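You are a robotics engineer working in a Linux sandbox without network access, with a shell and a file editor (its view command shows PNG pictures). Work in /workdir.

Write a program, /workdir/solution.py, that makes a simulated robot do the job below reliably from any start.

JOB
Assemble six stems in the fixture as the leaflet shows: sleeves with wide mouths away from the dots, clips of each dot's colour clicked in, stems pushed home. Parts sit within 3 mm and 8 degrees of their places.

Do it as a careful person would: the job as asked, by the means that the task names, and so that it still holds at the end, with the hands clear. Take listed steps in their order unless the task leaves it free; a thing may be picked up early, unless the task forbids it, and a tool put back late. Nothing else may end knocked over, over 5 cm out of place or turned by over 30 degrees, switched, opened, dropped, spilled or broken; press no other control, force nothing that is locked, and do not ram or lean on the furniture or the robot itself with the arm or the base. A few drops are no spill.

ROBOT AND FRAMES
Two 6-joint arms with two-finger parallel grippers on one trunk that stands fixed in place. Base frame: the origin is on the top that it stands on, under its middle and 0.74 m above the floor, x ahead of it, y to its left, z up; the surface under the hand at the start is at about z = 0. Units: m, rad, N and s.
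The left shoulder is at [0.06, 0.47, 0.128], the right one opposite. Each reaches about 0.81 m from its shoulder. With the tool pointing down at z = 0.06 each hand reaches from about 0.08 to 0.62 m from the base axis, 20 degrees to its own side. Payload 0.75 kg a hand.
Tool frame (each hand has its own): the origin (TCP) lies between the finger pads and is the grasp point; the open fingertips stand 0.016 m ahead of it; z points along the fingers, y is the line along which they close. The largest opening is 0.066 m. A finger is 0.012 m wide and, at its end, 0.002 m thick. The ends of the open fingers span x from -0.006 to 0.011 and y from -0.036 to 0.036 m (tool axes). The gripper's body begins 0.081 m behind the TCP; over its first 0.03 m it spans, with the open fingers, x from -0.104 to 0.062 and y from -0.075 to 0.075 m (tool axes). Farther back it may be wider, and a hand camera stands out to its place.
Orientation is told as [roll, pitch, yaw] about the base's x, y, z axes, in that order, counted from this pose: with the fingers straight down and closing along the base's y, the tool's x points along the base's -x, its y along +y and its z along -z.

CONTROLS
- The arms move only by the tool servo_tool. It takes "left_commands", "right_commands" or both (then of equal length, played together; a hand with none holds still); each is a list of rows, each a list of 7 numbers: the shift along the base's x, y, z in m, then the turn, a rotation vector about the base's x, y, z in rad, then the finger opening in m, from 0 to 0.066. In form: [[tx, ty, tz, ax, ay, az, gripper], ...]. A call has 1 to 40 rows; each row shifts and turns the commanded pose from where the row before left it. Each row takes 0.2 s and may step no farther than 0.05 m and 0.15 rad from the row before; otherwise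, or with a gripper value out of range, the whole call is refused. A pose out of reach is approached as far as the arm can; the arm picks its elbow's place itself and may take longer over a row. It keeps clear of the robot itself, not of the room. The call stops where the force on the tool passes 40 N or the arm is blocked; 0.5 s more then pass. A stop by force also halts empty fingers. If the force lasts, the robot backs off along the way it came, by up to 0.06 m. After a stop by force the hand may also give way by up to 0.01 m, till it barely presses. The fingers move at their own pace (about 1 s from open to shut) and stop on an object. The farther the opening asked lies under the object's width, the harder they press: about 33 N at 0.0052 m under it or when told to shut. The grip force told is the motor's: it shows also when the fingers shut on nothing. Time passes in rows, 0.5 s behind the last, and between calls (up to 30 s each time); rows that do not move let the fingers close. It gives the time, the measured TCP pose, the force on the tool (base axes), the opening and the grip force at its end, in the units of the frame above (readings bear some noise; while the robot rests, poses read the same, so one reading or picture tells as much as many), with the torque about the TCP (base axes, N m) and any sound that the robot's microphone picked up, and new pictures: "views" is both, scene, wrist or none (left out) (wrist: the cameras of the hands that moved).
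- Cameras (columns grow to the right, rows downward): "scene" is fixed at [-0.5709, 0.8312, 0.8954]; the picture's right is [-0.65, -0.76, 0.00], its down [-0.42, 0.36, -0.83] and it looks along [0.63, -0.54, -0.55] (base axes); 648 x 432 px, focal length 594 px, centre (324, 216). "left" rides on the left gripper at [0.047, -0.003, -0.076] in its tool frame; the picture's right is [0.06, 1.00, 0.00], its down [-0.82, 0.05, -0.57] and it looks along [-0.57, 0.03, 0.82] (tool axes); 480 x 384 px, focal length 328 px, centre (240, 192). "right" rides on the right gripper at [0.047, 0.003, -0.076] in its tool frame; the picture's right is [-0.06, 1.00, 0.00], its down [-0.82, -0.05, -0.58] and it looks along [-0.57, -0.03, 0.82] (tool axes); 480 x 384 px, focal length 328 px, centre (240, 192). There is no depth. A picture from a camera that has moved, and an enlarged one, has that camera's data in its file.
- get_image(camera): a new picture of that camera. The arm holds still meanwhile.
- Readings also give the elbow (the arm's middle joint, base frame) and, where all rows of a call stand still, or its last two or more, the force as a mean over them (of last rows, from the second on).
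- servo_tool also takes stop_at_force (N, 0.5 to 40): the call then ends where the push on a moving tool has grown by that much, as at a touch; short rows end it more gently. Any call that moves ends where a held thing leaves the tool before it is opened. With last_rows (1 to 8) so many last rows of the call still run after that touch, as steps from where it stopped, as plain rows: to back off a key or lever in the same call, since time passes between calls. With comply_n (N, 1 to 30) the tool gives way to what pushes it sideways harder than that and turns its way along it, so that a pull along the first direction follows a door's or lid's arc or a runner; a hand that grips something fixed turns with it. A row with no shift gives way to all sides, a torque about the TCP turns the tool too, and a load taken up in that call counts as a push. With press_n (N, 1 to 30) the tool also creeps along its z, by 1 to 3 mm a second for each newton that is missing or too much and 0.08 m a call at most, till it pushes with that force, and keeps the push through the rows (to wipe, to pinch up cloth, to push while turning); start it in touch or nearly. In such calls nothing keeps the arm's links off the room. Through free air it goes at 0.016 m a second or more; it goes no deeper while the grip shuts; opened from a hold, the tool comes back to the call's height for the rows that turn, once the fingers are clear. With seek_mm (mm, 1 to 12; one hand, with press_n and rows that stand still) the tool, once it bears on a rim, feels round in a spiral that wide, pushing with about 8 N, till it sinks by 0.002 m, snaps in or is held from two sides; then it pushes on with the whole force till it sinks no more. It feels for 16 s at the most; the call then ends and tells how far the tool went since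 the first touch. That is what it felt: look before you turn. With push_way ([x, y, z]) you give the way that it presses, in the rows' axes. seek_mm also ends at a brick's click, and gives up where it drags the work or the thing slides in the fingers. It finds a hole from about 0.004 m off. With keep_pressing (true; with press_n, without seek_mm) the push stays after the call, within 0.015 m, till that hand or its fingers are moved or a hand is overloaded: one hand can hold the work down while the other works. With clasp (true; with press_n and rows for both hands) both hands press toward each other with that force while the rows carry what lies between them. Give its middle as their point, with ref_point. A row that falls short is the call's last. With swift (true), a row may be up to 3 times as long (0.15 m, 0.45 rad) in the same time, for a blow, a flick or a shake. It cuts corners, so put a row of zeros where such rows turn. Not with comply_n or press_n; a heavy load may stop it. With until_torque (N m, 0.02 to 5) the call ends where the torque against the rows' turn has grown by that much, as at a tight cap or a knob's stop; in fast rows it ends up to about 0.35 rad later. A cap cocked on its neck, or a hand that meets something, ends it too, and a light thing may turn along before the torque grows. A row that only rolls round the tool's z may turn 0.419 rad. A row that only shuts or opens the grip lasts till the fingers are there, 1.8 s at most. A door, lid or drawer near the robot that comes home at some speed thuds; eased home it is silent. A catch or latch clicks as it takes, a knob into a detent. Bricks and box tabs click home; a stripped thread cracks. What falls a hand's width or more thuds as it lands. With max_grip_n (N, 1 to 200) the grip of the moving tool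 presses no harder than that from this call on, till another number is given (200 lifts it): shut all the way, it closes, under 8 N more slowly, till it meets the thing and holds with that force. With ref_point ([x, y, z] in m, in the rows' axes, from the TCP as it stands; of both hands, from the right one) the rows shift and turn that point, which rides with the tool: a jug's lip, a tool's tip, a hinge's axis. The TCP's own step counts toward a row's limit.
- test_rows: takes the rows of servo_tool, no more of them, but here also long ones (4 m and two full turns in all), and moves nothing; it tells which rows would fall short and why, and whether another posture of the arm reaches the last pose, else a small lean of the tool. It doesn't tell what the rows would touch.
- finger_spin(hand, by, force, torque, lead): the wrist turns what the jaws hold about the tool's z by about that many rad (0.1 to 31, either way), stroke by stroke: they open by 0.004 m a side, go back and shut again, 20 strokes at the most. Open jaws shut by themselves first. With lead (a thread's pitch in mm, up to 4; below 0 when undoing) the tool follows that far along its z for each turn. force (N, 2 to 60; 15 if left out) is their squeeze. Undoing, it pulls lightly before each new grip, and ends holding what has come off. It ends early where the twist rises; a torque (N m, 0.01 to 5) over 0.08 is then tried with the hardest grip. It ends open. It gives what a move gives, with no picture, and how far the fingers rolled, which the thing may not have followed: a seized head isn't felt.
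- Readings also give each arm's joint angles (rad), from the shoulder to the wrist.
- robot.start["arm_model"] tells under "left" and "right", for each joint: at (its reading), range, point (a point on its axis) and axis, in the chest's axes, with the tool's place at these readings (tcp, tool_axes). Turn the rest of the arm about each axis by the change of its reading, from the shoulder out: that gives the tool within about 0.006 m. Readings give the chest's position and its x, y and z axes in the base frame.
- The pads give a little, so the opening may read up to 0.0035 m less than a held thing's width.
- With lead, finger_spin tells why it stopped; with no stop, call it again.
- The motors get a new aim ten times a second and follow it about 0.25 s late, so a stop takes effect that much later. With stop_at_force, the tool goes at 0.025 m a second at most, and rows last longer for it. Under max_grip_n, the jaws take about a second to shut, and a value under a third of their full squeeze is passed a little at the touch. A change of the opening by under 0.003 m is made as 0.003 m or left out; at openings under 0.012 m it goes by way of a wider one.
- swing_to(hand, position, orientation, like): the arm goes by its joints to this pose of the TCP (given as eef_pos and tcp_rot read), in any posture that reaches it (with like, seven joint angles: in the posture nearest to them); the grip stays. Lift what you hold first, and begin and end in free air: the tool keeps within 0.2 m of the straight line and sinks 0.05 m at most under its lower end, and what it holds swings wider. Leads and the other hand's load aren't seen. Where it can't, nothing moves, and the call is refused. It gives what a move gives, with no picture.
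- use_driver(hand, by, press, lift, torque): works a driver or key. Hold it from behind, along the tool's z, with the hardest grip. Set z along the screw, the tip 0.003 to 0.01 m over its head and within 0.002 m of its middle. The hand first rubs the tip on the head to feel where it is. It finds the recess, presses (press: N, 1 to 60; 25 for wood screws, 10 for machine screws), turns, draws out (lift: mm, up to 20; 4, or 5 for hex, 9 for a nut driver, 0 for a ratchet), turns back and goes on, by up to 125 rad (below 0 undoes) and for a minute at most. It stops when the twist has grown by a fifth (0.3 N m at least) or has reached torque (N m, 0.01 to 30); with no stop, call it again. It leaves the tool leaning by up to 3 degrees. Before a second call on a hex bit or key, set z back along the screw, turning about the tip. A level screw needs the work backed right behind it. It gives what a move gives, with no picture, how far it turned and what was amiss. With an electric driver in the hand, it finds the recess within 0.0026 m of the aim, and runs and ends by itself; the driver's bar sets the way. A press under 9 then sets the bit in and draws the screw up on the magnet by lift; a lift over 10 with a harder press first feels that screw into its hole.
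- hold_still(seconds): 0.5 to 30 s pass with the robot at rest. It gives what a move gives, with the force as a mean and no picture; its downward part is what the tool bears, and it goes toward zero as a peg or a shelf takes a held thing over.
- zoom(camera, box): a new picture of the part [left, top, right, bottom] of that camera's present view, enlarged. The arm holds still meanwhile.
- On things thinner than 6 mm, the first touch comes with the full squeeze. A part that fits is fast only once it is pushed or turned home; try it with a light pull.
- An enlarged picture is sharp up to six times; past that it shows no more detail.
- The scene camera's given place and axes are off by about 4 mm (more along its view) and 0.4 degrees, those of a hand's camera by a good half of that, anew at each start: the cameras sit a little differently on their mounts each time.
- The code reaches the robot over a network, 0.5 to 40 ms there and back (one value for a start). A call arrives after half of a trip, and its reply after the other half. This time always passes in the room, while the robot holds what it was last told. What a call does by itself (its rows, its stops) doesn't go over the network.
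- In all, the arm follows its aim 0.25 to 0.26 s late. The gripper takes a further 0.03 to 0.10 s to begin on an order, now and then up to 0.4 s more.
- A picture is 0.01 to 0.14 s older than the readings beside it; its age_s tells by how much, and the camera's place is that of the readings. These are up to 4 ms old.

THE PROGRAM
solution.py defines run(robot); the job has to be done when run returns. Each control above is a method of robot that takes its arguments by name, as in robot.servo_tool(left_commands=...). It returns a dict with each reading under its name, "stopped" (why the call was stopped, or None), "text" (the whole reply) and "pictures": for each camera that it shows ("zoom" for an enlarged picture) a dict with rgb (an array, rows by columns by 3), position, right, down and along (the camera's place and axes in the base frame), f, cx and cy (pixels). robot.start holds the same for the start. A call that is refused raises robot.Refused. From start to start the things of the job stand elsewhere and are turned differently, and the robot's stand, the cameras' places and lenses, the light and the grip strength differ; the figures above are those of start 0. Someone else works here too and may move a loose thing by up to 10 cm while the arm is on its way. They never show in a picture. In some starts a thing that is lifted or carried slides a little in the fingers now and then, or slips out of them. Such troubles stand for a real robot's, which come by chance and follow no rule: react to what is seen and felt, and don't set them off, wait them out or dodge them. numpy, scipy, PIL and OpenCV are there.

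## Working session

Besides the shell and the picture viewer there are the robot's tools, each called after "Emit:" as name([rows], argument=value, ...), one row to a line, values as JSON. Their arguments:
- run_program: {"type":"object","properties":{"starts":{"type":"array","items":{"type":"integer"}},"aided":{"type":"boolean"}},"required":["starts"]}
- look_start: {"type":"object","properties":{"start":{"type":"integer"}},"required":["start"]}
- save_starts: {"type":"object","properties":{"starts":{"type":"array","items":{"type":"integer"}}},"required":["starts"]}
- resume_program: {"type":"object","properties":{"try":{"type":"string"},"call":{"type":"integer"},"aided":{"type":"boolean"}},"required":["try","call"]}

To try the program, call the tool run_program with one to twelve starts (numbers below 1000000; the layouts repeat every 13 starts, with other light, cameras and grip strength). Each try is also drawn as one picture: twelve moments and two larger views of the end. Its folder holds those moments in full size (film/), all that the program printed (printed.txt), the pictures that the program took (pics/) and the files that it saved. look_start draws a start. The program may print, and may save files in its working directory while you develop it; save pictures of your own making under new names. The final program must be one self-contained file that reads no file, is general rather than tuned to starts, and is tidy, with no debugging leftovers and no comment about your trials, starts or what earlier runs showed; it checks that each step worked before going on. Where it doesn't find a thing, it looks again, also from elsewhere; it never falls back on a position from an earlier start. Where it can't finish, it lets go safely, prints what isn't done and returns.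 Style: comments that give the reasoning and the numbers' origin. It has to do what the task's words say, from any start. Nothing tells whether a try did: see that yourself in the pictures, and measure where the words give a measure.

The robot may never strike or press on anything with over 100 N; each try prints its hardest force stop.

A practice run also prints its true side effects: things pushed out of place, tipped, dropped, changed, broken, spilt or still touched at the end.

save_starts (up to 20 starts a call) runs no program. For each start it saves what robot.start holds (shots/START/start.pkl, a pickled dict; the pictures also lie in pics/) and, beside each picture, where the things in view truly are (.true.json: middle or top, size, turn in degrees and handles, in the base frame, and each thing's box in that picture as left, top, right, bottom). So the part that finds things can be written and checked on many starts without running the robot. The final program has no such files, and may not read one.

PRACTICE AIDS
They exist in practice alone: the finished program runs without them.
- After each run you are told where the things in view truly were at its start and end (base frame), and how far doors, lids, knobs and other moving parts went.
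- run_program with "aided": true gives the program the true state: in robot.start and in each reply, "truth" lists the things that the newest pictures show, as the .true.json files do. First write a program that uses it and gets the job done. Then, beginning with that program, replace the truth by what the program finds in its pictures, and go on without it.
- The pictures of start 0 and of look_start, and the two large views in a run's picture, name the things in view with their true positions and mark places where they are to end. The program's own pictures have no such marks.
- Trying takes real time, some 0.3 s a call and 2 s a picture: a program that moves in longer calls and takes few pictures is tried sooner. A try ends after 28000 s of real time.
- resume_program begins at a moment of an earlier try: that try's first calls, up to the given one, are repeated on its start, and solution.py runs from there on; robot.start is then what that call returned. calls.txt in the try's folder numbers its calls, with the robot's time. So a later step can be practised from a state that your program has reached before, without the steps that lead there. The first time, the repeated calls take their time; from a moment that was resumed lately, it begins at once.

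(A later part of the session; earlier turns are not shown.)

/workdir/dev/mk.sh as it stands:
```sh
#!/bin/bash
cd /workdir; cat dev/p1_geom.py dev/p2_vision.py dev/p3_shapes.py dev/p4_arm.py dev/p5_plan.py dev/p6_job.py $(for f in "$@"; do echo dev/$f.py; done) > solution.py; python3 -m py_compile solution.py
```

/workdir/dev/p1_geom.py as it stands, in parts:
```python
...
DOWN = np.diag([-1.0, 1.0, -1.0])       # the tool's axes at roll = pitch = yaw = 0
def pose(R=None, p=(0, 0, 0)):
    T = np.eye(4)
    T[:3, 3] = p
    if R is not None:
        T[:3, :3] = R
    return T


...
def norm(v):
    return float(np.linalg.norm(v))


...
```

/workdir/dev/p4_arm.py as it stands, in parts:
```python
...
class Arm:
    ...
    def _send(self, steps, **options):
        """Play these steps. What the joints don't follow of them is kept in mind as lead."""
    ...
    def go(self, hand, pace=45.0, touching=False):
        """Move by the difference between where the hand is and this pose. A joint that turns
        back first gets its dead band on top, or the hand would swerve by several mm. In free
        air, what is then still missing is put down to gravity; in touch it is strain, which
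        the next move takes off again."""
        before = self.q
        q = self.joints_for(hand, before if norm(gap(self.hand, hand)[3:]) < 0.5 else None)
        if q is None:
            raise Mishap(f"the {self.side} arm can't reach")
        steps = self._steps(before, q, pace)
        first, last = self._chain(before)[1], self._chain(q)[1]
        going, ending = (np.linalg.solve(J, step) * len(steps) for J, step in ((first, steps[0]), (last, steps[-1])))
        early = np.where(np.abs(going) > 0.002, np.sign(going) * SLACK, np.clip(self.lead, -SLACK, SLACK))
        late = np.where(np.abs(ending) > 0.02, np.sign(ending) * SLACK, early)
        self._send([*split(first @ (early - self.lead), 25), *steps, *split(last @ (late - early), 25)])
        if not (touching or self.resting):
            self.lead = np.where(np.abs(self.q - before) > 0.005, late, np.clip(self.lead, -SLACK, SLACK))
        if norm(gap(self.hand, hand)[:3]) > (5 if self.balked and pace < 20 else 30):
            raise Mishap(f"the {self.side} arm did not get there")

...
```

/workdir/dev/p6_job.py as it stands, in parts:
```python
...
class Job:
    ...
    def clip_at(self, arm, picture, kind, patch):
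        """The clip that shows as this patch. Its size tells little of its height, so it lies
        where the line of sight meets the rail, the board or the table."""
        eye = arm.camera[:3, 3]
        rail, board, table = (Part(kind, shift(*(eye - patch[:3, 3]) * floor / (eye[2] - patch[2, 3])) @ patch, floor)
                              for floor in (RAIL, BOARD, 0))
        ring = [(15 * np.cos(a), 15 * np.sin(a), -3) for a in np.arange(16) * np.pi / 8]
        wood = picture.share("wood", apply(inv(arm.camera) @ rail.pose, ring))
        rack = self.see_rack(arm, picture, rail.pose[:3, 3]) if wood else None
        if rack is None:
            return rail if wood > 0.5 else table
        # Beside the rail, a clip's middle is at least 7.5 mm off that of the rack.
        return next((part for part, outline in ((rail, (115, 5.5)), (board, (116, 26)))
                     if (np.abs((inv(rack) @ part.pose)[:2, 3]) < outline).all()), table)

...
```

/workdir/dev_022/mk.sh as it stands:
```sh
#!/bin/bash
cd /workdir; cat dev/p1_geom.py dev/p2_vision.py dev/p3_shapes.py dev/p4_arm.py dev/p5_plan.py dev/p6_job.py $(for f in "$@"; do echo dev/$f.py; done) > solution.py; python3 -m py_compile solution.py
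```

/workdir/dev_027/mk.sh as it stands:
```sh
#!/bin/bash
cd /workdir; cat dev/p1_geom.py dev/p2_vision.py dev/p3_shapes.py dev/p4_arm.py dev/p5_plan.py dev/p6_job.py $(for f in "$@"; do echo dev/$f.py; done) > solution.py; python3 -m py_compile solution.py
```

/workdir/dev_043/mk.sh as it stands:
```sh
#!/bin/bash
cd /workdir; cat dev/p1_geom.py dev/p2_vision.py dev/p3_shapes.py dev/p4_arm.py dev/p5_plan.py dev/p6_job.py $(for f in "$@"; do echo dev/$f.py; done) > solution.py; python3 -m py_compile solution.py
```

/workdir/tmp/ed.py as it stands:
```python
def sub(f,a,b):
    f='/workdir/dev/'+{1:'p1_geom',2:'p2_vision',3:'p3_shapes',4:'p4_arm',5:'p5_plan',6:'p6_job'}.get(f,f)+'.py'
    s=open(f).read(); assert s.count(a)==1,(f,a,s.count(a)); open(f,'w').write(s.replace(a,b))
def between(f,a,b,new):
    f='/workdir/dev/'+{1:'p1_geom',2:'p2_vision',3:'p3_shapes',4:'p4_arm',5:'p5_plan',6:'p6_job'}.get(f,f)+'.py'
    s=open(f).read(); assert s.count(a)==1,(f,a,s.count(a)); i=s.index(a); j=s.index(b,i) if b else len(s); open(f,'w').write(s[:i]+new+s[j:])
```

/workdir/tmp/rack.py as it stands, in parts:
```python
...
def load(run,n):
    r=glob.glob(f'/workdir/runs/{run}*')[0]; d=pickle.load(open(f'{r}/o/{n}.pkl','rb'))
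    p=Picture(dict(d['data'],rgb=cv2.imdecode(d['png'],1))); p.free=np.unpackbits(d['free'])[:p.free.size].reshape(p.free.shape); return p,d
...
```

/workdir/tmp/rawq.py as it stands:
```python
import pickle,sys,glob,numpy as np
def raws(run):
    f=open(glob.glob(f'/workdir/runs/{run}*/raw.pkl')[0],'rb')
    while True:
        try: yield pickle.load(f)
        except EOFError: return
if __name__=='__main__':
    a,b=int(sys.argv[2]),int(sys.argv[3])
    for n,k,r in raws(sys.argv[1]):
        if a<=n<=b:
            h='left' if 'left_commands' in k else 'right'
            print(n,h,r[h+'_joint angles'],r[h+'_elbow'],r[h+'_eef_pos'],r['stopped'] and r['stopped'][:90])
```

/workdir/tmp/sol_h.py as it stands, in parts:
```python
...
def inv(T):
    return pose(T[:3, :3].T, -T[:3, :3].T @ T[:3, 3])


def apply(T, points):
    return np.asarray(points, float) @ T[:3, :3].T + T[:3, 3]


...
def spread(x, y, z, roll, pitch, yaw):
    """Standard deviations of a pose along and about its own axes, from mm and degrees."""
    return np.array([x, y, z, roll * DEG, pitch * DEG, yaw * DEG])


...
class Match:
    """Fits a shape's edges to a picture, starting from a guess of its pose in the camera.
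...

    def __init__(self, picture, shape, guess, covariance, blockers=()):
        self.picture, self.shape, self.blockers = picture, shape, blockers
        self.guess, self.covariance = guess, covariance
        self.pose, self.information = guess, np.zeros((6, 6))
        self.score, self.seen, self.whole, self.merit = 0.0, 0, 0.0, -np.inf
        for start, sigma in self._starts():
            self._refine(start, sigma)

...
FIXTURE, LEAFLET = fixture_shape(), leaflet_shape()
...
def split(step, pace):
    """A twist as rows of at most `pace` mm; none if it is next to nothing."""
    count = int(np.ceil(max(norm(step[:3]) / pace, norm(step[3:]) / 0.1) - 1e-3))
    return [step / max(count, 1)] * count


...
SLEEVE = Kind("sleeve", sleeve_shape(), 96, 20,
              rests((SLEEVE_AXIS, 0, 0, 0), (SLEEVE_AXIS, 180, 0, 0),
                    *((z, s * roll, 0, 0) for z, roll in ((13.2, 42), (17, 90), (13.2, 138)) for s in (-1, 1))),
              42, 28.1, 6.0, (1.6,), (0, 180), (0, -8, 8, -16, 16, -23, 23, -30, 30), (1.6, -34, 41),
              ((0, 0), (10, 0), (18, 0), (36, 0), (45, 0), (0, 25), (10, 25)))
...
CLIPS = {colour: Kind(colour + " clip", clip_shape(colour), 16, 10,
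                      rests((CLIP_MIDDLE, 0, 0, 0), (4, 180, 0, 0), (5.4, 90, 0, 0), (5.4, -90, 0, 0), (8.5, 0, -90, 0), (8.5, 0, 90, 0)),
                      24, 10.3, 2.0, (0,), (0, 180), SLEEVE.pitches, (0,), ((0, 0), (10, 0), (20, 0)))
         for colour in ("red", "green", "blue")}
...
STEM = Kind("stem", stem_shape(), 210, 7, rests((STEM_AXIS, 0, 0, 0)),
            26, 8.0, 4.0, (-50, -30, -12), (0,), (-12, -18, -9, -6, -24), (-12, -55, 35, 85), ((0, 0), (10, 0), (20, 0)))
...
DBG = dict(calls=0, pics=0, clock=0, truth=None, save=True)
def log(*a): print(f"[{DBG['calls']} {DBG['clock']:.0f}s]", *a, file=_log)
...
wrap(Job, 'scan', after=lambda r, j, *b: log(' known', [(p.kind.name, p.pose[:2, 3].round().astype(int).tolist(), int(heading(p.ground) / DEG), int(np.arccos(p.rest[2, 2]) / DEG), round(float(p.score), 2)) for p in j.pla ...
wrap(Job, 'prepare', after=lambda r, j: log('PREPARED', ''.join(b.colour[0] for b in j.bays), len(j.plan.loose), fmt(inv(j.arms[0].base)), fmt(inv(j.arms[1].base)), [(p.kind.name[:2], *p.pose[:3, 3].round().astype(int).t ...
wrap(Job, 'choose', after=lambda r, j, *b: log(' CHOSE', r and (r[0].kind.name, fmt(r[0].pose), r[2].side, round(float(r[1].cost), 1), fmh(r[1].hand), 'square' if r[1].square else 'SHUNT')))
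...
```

```bash
cd /workdir && dev/mk.sh hooks && cp solution.py tmp/sol_h.py && cat tmp/off.py | head -20; cat > tmp/fx2.py <<'EOF'
from rack import *
import re
DBG['save']=False
SH=dict(fix=FIXTURE,sleeve=SLEEVE.shape,stem=STEM.shape,clip=CLIPS['red'].shape)
for d in sorted(glob.glob('/workdir/runs/04[0-7]*/log.txt')):
    t=open(d).read(); run=d.split('/')[-2]
    if 'PREPARED' in t: t=t[t.index('PREPARED'):]
    for p,s in re.findall(r'match fix pic(\d+) score ([\d.]+)',t):
        if float(s)<0.62:
            try: pic,dd=load(run,int(p))
            except Exception as e: continue
            m=[m for m in dd['ms'] if m['name']=='fix'][0]; bl=[(SH[a],b) for a,b in m['blockers']]
            # widen about the hand
            hand=m['guess']; c=apply(inv(hand),(0,0,100)); L=np.eye(6); L[:3,3:]=np.cross(c,np.eye(3)).T
            out=[]
            for k in (1,2):
                mm=Match(pic,FIXTURE,m['guess'],m['cov']+L@np.diag((k*spread(1.5,1.5,1.5,.3,.3,.3))**2)@L.T,bl); dv=apply(inv(m['guess'])@mm.pose,c)-c
                out.append(f"{mm.score:.2f} {dv.round(1)}")
            print(run,p,s,(apply(inv(m['guess'])@m['pose'],c)-c).round(1),np.sqrt(np.diag(np.linalg.inv(L)@m['cov']@np.linalg.inv(L).T))[:3].round(1),'|',*out)
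EOF
cd tmp && python3 fx2.py
```

```text
import sys,pickle,os; os.chdir('/workdir/tmp'); sys.path.insert(0,'/workdir/tmp')
from sol_h import *
class Fake:
    class Refused(Exception): pass
def job_at(run,ck):
    import glob; r=glob.glob(f'/workdir/runs/{run}*')[0]; f=Fake(); f.start=pickle.load(open(r+'/start.pkl','rb')); return load_job(f,f'{r}/ck/{ck}.pkl')
Fake.test_rows=lambda s,**k: dict(text='every row is in reach')
043_start113 567 0.59 [-0.3 -0.   0.6] [0.8 0.7 0.9] | 0.66 [ 0.5 -0.9  2.3] 0.67 [ 0.4 -0.2  3.7]
043_start116 163 0.61 [-0.1  0.1 -0.3] [1.  0.9 1. ] | 0.61 [-0.2  0.3 -0.4] 0.63 [-0.3  0.6 -0.6]
043_start121 189 0.52 [-0.7  1.6  0.3] [0.7 0.7 0.9] | 0.85 [-0.8  3.6  0.3] 0.85 [-0.9  3.6  0.2]
043_start125 391 0.51 [0.1 2.8 0.2] [0.6 0.7 0.8] | 0.86 [0.1 4.3 0.1] 0.85 [0.1 4.3 0.1]
045_start127 152 0.48 [-0.7  0.8 -2.6] [1.1 1.  1.2] | 0.50 [-1.3  0.8 -1.8] 0.47 [-1.8  0.7 -1.3]
045_start127 275 0.41 [ 0.6 -0.4 -0.5] [0.7 0.7 0.8] | 0.85 [ 1.2 -5.  -0.7] 0.85 [ 1.3 -5.  -0.7]
045_start127 758 0.51 [-0.6  0.5 -2.4] [0.7 0.7 0.8] | 0.77 [-0.8 -0.3  1.1] 0.52 [-1.4  0.2 -2.7]
047_start134 413 0.41 [ 2.4 -0.5 -0.2] [0.6 0.7 0.9] | 0.60 [ 3.3 -3.5  2.4] 0.69 [ 3.6 -4.5  3.5]
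047_start134 429 0.47 [ 0.9 -2.7 -0.1] [0.7 0.7 0.8] | 0.51 [ 0.9 -3.1  0.5] 0.89 [ 0.5 -7.  -0.1]
047_start134 501 0.38 [ 0.3  1.8 -0.3] [0.6 0.7 0.8] | 0.86 [ 0.4  5.1 -0.5] 0.86 [ 0.4  5.1 -0.6]
```

```bash
cd /workdir && cat > tmp/fx3.py <<'EOF'
from rack import *
from rawq import raws
import re
for run,ps in (('043_start121',[189]),('043_start125',[391]),('045_start127',[152,275,758]),('047_start134',[413,429,501]),('043_start113',[567])):
    R={n:(k,r) for n,k,r in raws(run)}; allp=[]
    for f in glob.glob(f'/workdir/runs/{run}/o/*.pkl'):
        n=int(f.split('/')[-1][:-4]); dd=pickle.load(open(f,'rb'))
        if not dd['arm'] or n-1 not in R: continue
        h=dd['arm']['side']; k,r=R[n-1]
        if h+'_commands' not in k: continue
        T=pose(Rotation.from_euler('xyz',r[h+'_tcp_rot']).as_matrix()@DOWN,np.array(r[h+'_eef_pos'])*1000)
        e=apply(T,(47,-3 if h=='left' else 3,-76)); d=np.array(dd['data']['position'])*1000-e
        allp.append((n,d))
        if n in ps:
            rows=np.array(k[h+'_commands']); print(run,n,h,'cam-last',d.round(1),'age',dd['data'].get('age_s'),'last rows',(rows[-3:,:3]*1000).round(0).tolist(), r[h+'_joint angles'])
    D=np.array([d for n,d in allp]); print('   all',len(D),np.percentile(np.linalg.norm(D,axis=1),[50,90,99,100]).round(1))
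EOF
cd tmp && python3 fx3.py
```

```text
043_start121 189 right cam-last [-0.6 -0.1 -1.9] age 0.12 last rows [[-8.0, 39.0, -1.0], [-8.0, 39.0, -1.0], [-8.0, 39.0, -1.0]] [1.22, 0.515, 0.0, 1.271, -0.072, 1.412, -0.374]
   all 124 [1.9 2.2 2.5 2.5]
043_start125 391 right cam-last [ 1.  -0.4 -1.7] age 0.114 last rows [[5.0, 45.0, -0.0], [5.0, 45.0, -0.0], [5.0, 45.0, -0.0]] [1.206, 0.595, 0.0, 1.138, -0.094, 1.576, -0.354]
   all 111 [1.9 2.2 2.3 2.5]
045_start127 275 right cam-last [ 0.9  0.9 -1.8] age 0.098 last rows [[-0.0, 0.0, 0.0], [12.0, -43.0, -0.0]] [0.873, 0.565, 0.0, 1.145, 0.084, 1.253, -0.759]
045_start127 152 left cam-last [-0.4 -0.8 -1.4] age 0.117 last rows [[4.0, -4.0, 4.0], [0.0, -7.0, 4.0], [0.0, -7.0, 4.0]] [0.855, -0.093, 0.0, 2.339, 0.183, 0.705, -0.888]
045_start127 758 left cam-last [-0.2 -0.6 -1.2] age 0.111 last rows [[4.0, -2.0, 5.0], [0.0, -10.0, -1.0]] [0.508, 0.361, 0.0, 1.695, 0.19, 0.969, -1.216]
   all 124 [2.1 2.4 2.6 2.8]
047_start134 429 right cam-last [ 0.5  0.2 -1.5] age 0.116 last rows [[0.0, -0.0, -0.0], [-2.0, -38.0, -2.0]] [0.773, 0.546, 0.0, 1.206, 0.208, 1.134, 2.248]
047_start134 413 right cam-last [ 1.   0.2 -1.7] age 0.126 last rows [[-2.0, -2.0, -5.0], [9.0, -26.0, 31.0]] [0.817, 0.791, 0.0, 0.749, 0.143, 1.433, -0.787]
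047_start134 501 right cam-last [ 0.9  0.  -1.9] age 0.119 last rows [[7.0, 41.0, 0.0], [7.0, 41.0, 0.0], [7.0, 41.0, 0.0]] [1.143, 0.63, 0.0, 1.073, -0.115, 1.545, -0.449]
   all 47 [2.1 2.3 2.4 2.4]
043_start113 567 left cam-last [ 1.   0.  -1.2] age 0.118 last rows [[5.0, -4.0, 4.0], [1.0, -14.0, 2.0]] [0.709, 0.012, 0.0, 2.21, 0.244, 0.777, -0.962]
   all 119 [2.  2.4 2.6 2.6]
```

```bash
cd /workdir && cat > dev/x18.py <<'EOF'
def main(robot):
    r = robot.r
    for step, n, still in ((41, 6, 0), (-41, 6, 0), (41, 6, 1), (-41, 6, 1), (41, 6, 2), (-41, 6, 2), (41, 1, 0), (-15, 2, 0), (8, 2, 0), (-25, 1, 0)):
        a = r.servo_tool(right_commands=[[step / 6000, step / 1000, 0, 0, 0, 0, 0]] * n + [[0] * 7] * still, views='none')
        p0, t0, out = np.array(a['right_eef_pos']) * 1000, a['clock'], []
        for k in range(4):
            time.sleep(0.1)
            b = r.test_rows(right_commands=[[0] * 7]) if False else r.zoom(camera='right', box=[200, 150, 280, 214])
            if k == 0 and n == 6 and not still and step > 0: print([x for x in b if 'right' in x or 'clock' in x])
            out.append((round(b.get('clock', 0) - t0, 2), (np.array(b['right_eef_pos']) * 1000 - p0).round(1).tolist()) if 'right_eef_pos' in b else (np.array(b['pictures']['zoom']['position']) * 1000).round(1).tolist())
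        print(step, n, still, out)
EOF
dev/mk.sh hooks x18; grep -n "^ *\(499\|500\)\b" runs/047_start134/calls.txt
```

```text
499:499 817.8 s servo_tool
500:500 819.8 s servo_tool
```

Emit:
resume_program(try="047_start134", call=499)

```text
start 134: the program ran to its end; ended at 836 s after 50 calls; force stops 0; side effects: sb clip4 is still touched; picture: runs/048_start134/film.png
truly, at the start (base frame, m): large grey sleeve middle [0.272, -0.191, 0.013], turned -84.0 degrees; thick orange stem middle [0.206, 0.293, 0.006], turned -91.0 degrees; large grey sleeve middle [0.0, -0.272, 0.013], turned 98.0 degrees; thick orange stem middle [0.245, 0.305, 0.006], turned -90.0 degrees; large grey sleeve middle [0.494, -0.407, 0.013], turned 162.0 degrees; thick orange stem middle [0.097, 0.195, 0.006], turned 130.0 degrees; large grey sleeve middle [0.405, -0.497, 0.013], turned -14.0 degrees; thick orange stem middle [0.312, 0.252, 0.006], turned -93.0 degrees; large grey sleeve middle [0.389, -0.231, 0.013], turned -32.0 degrees; thick orange stem middle [0.374, 0.32, 0.006], turned -95.0 degrees; large grey sleeve middle [0.294, -0.335, 0.013], turned 179.0 degrees; thick orange stem middle [0.483, 0.374, 0.006], turned 114.0 degrees; red clip middle [0.183, -0.178, 0.02], turned -93.0 degrees; blue clip middle [0.179, -0.253, 0.02], turned -93.0 degrees; green clip middle [0.175, -0.329, 0.02], turned -93.0 degrees; blue clip middle [0.177, -0.291, 0.02], turned -93.0 degrees
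truly, at the end (base frame, m): large grey sleeve middle [0.388, 0.003, 0.043], turned -90.0 degrees; thick orange stem middle [0.206, 0.293, 0.006], turned -91.0 degrees; large grey sleeve middle [0.437, 0.001, 0.044], turned -90.0 degrees; thick orange stem middle [0.245, 0.305, 0.006], turned -90.0 degrees; large grey sleeve middle [0.339, 0.002, 0.043], turned -90.0 degrees; thick orange stem middle [0.195, -0.031, 0.04], turned -90.0 degrees; large grey sleeve middle [0.243, 0.001, 0.043], turned -90.0 degrees; thick orange stem middle [0.312, 0.252, 0.006], turned -93.0 degrees; large grey sleeve middle [0.292, 0.003, 0.043], turned -90.0 degrees; thick orange stem middle [0.374, 0.32, 0.006], turned -95.0 degrees; large grey sleeve middle [0.196, 0.001, 0.043], turned -90.0 degrees; thick orange stem middle [0.483, 0.374, 0.006], turned 114.0 degrees; red clip middle [0.183, -0.178, 0.02], turned -93.0 degrees; blue clip middle [0.179, -0.254, 0.02], turned -93.0 degrees; green clip middle [0.175, -0.329, 0.02], turned -93.0 degrees; blue clip middle [0.243, -0.002, 0.055], turned -92.0 degrees
[]
41 6 0 [[281.3, -59.7, 182.8], [281.3, -59.6, 182.8], [281.3, -59.5, 182.9], [281.3, -59.5, 182.9]]
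-41 6 0 [[238.3, -300.4, 185.6], [238.1, -300.6, 185.2], [238.1, -300.6, 185.2], [238.1, -300.6, 185.2]]
41 6 1 [[281.2, -58.8, 182.9], [281.2, -58.8, 182.9], [281.2, -58.8, 182.9], [281.2, -58.8, 182.9]]
-41 6 1 [[240.3, -301.3, 186.6], [240.2, -301.3, 186.6], [240.2, -301.3, 186.6], [240.2, -301.3, 186.6]]
41 6 2 [[281.2, -59.0, 181.5], [281.2, -59.0, 181.5], [281.2, -58.9, 181.5], [281.2, -58.9, 181.5]]
-41 6 2 [[239.8, -301.8, 185.1], [239.8, -301.8, 185.1], [239.8, -301.9, 185.1], [239.8, -301.9, 185.1]]
41 1 0 [[246.7, -265.2, 185.0], [246.8, -265.0, 185.0], [246.9, -265.0, 185.1], [246.9, -265.0, 185.1]]
-15 2 0 [[241.9, -290.3, 185.2], [241.8, -290.3, 185.2], [241.8, -290.3, 185.1], [241.8, -290.4, 185.1]]
8 2 0 [[243.8, -279.6, 185.7], [243.8, -279.6, 185.7], [243.8, -279.6, 185.7], [243.9, -279.6, 185.7]]
-25 1 0 [[239.7, -298.9, 186.2], [239.6, -299.0, 186.1], [239.6, -299.0, 186.1], [239.6, -299.1, 186.1]]
```

```bash
cd /workdir && cat > tmp/e9.py <<'EOF'
import sys; sys.path.insert(0,'/workdir/tmp')
from ed import *
sub(4, '''        self._send([*split(first @ (early - self.lead), 25), *steps, *split(last @ (late - early), 25)])
''', '''        # The arm trails its rows and a picture may be 0.14 s old, so still rows let it come to rest.
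        still = np.zeros((1 + (pace > 20), 6))
        self._send([*split(first @ (early - self.lead), 25), *steps, *split(last @ (late - early), 25), *still])
''')
sub(6, '''        # Beside the rail, a clip's middle is at least 7.5 mm off that of the rack.
''', '')
EOF
python3 tmp/e9.py; dev/mk.sh hooks; rm -rf runs/00[1-9]_* runs/01* runs/02*
```

```text
(no output)
```

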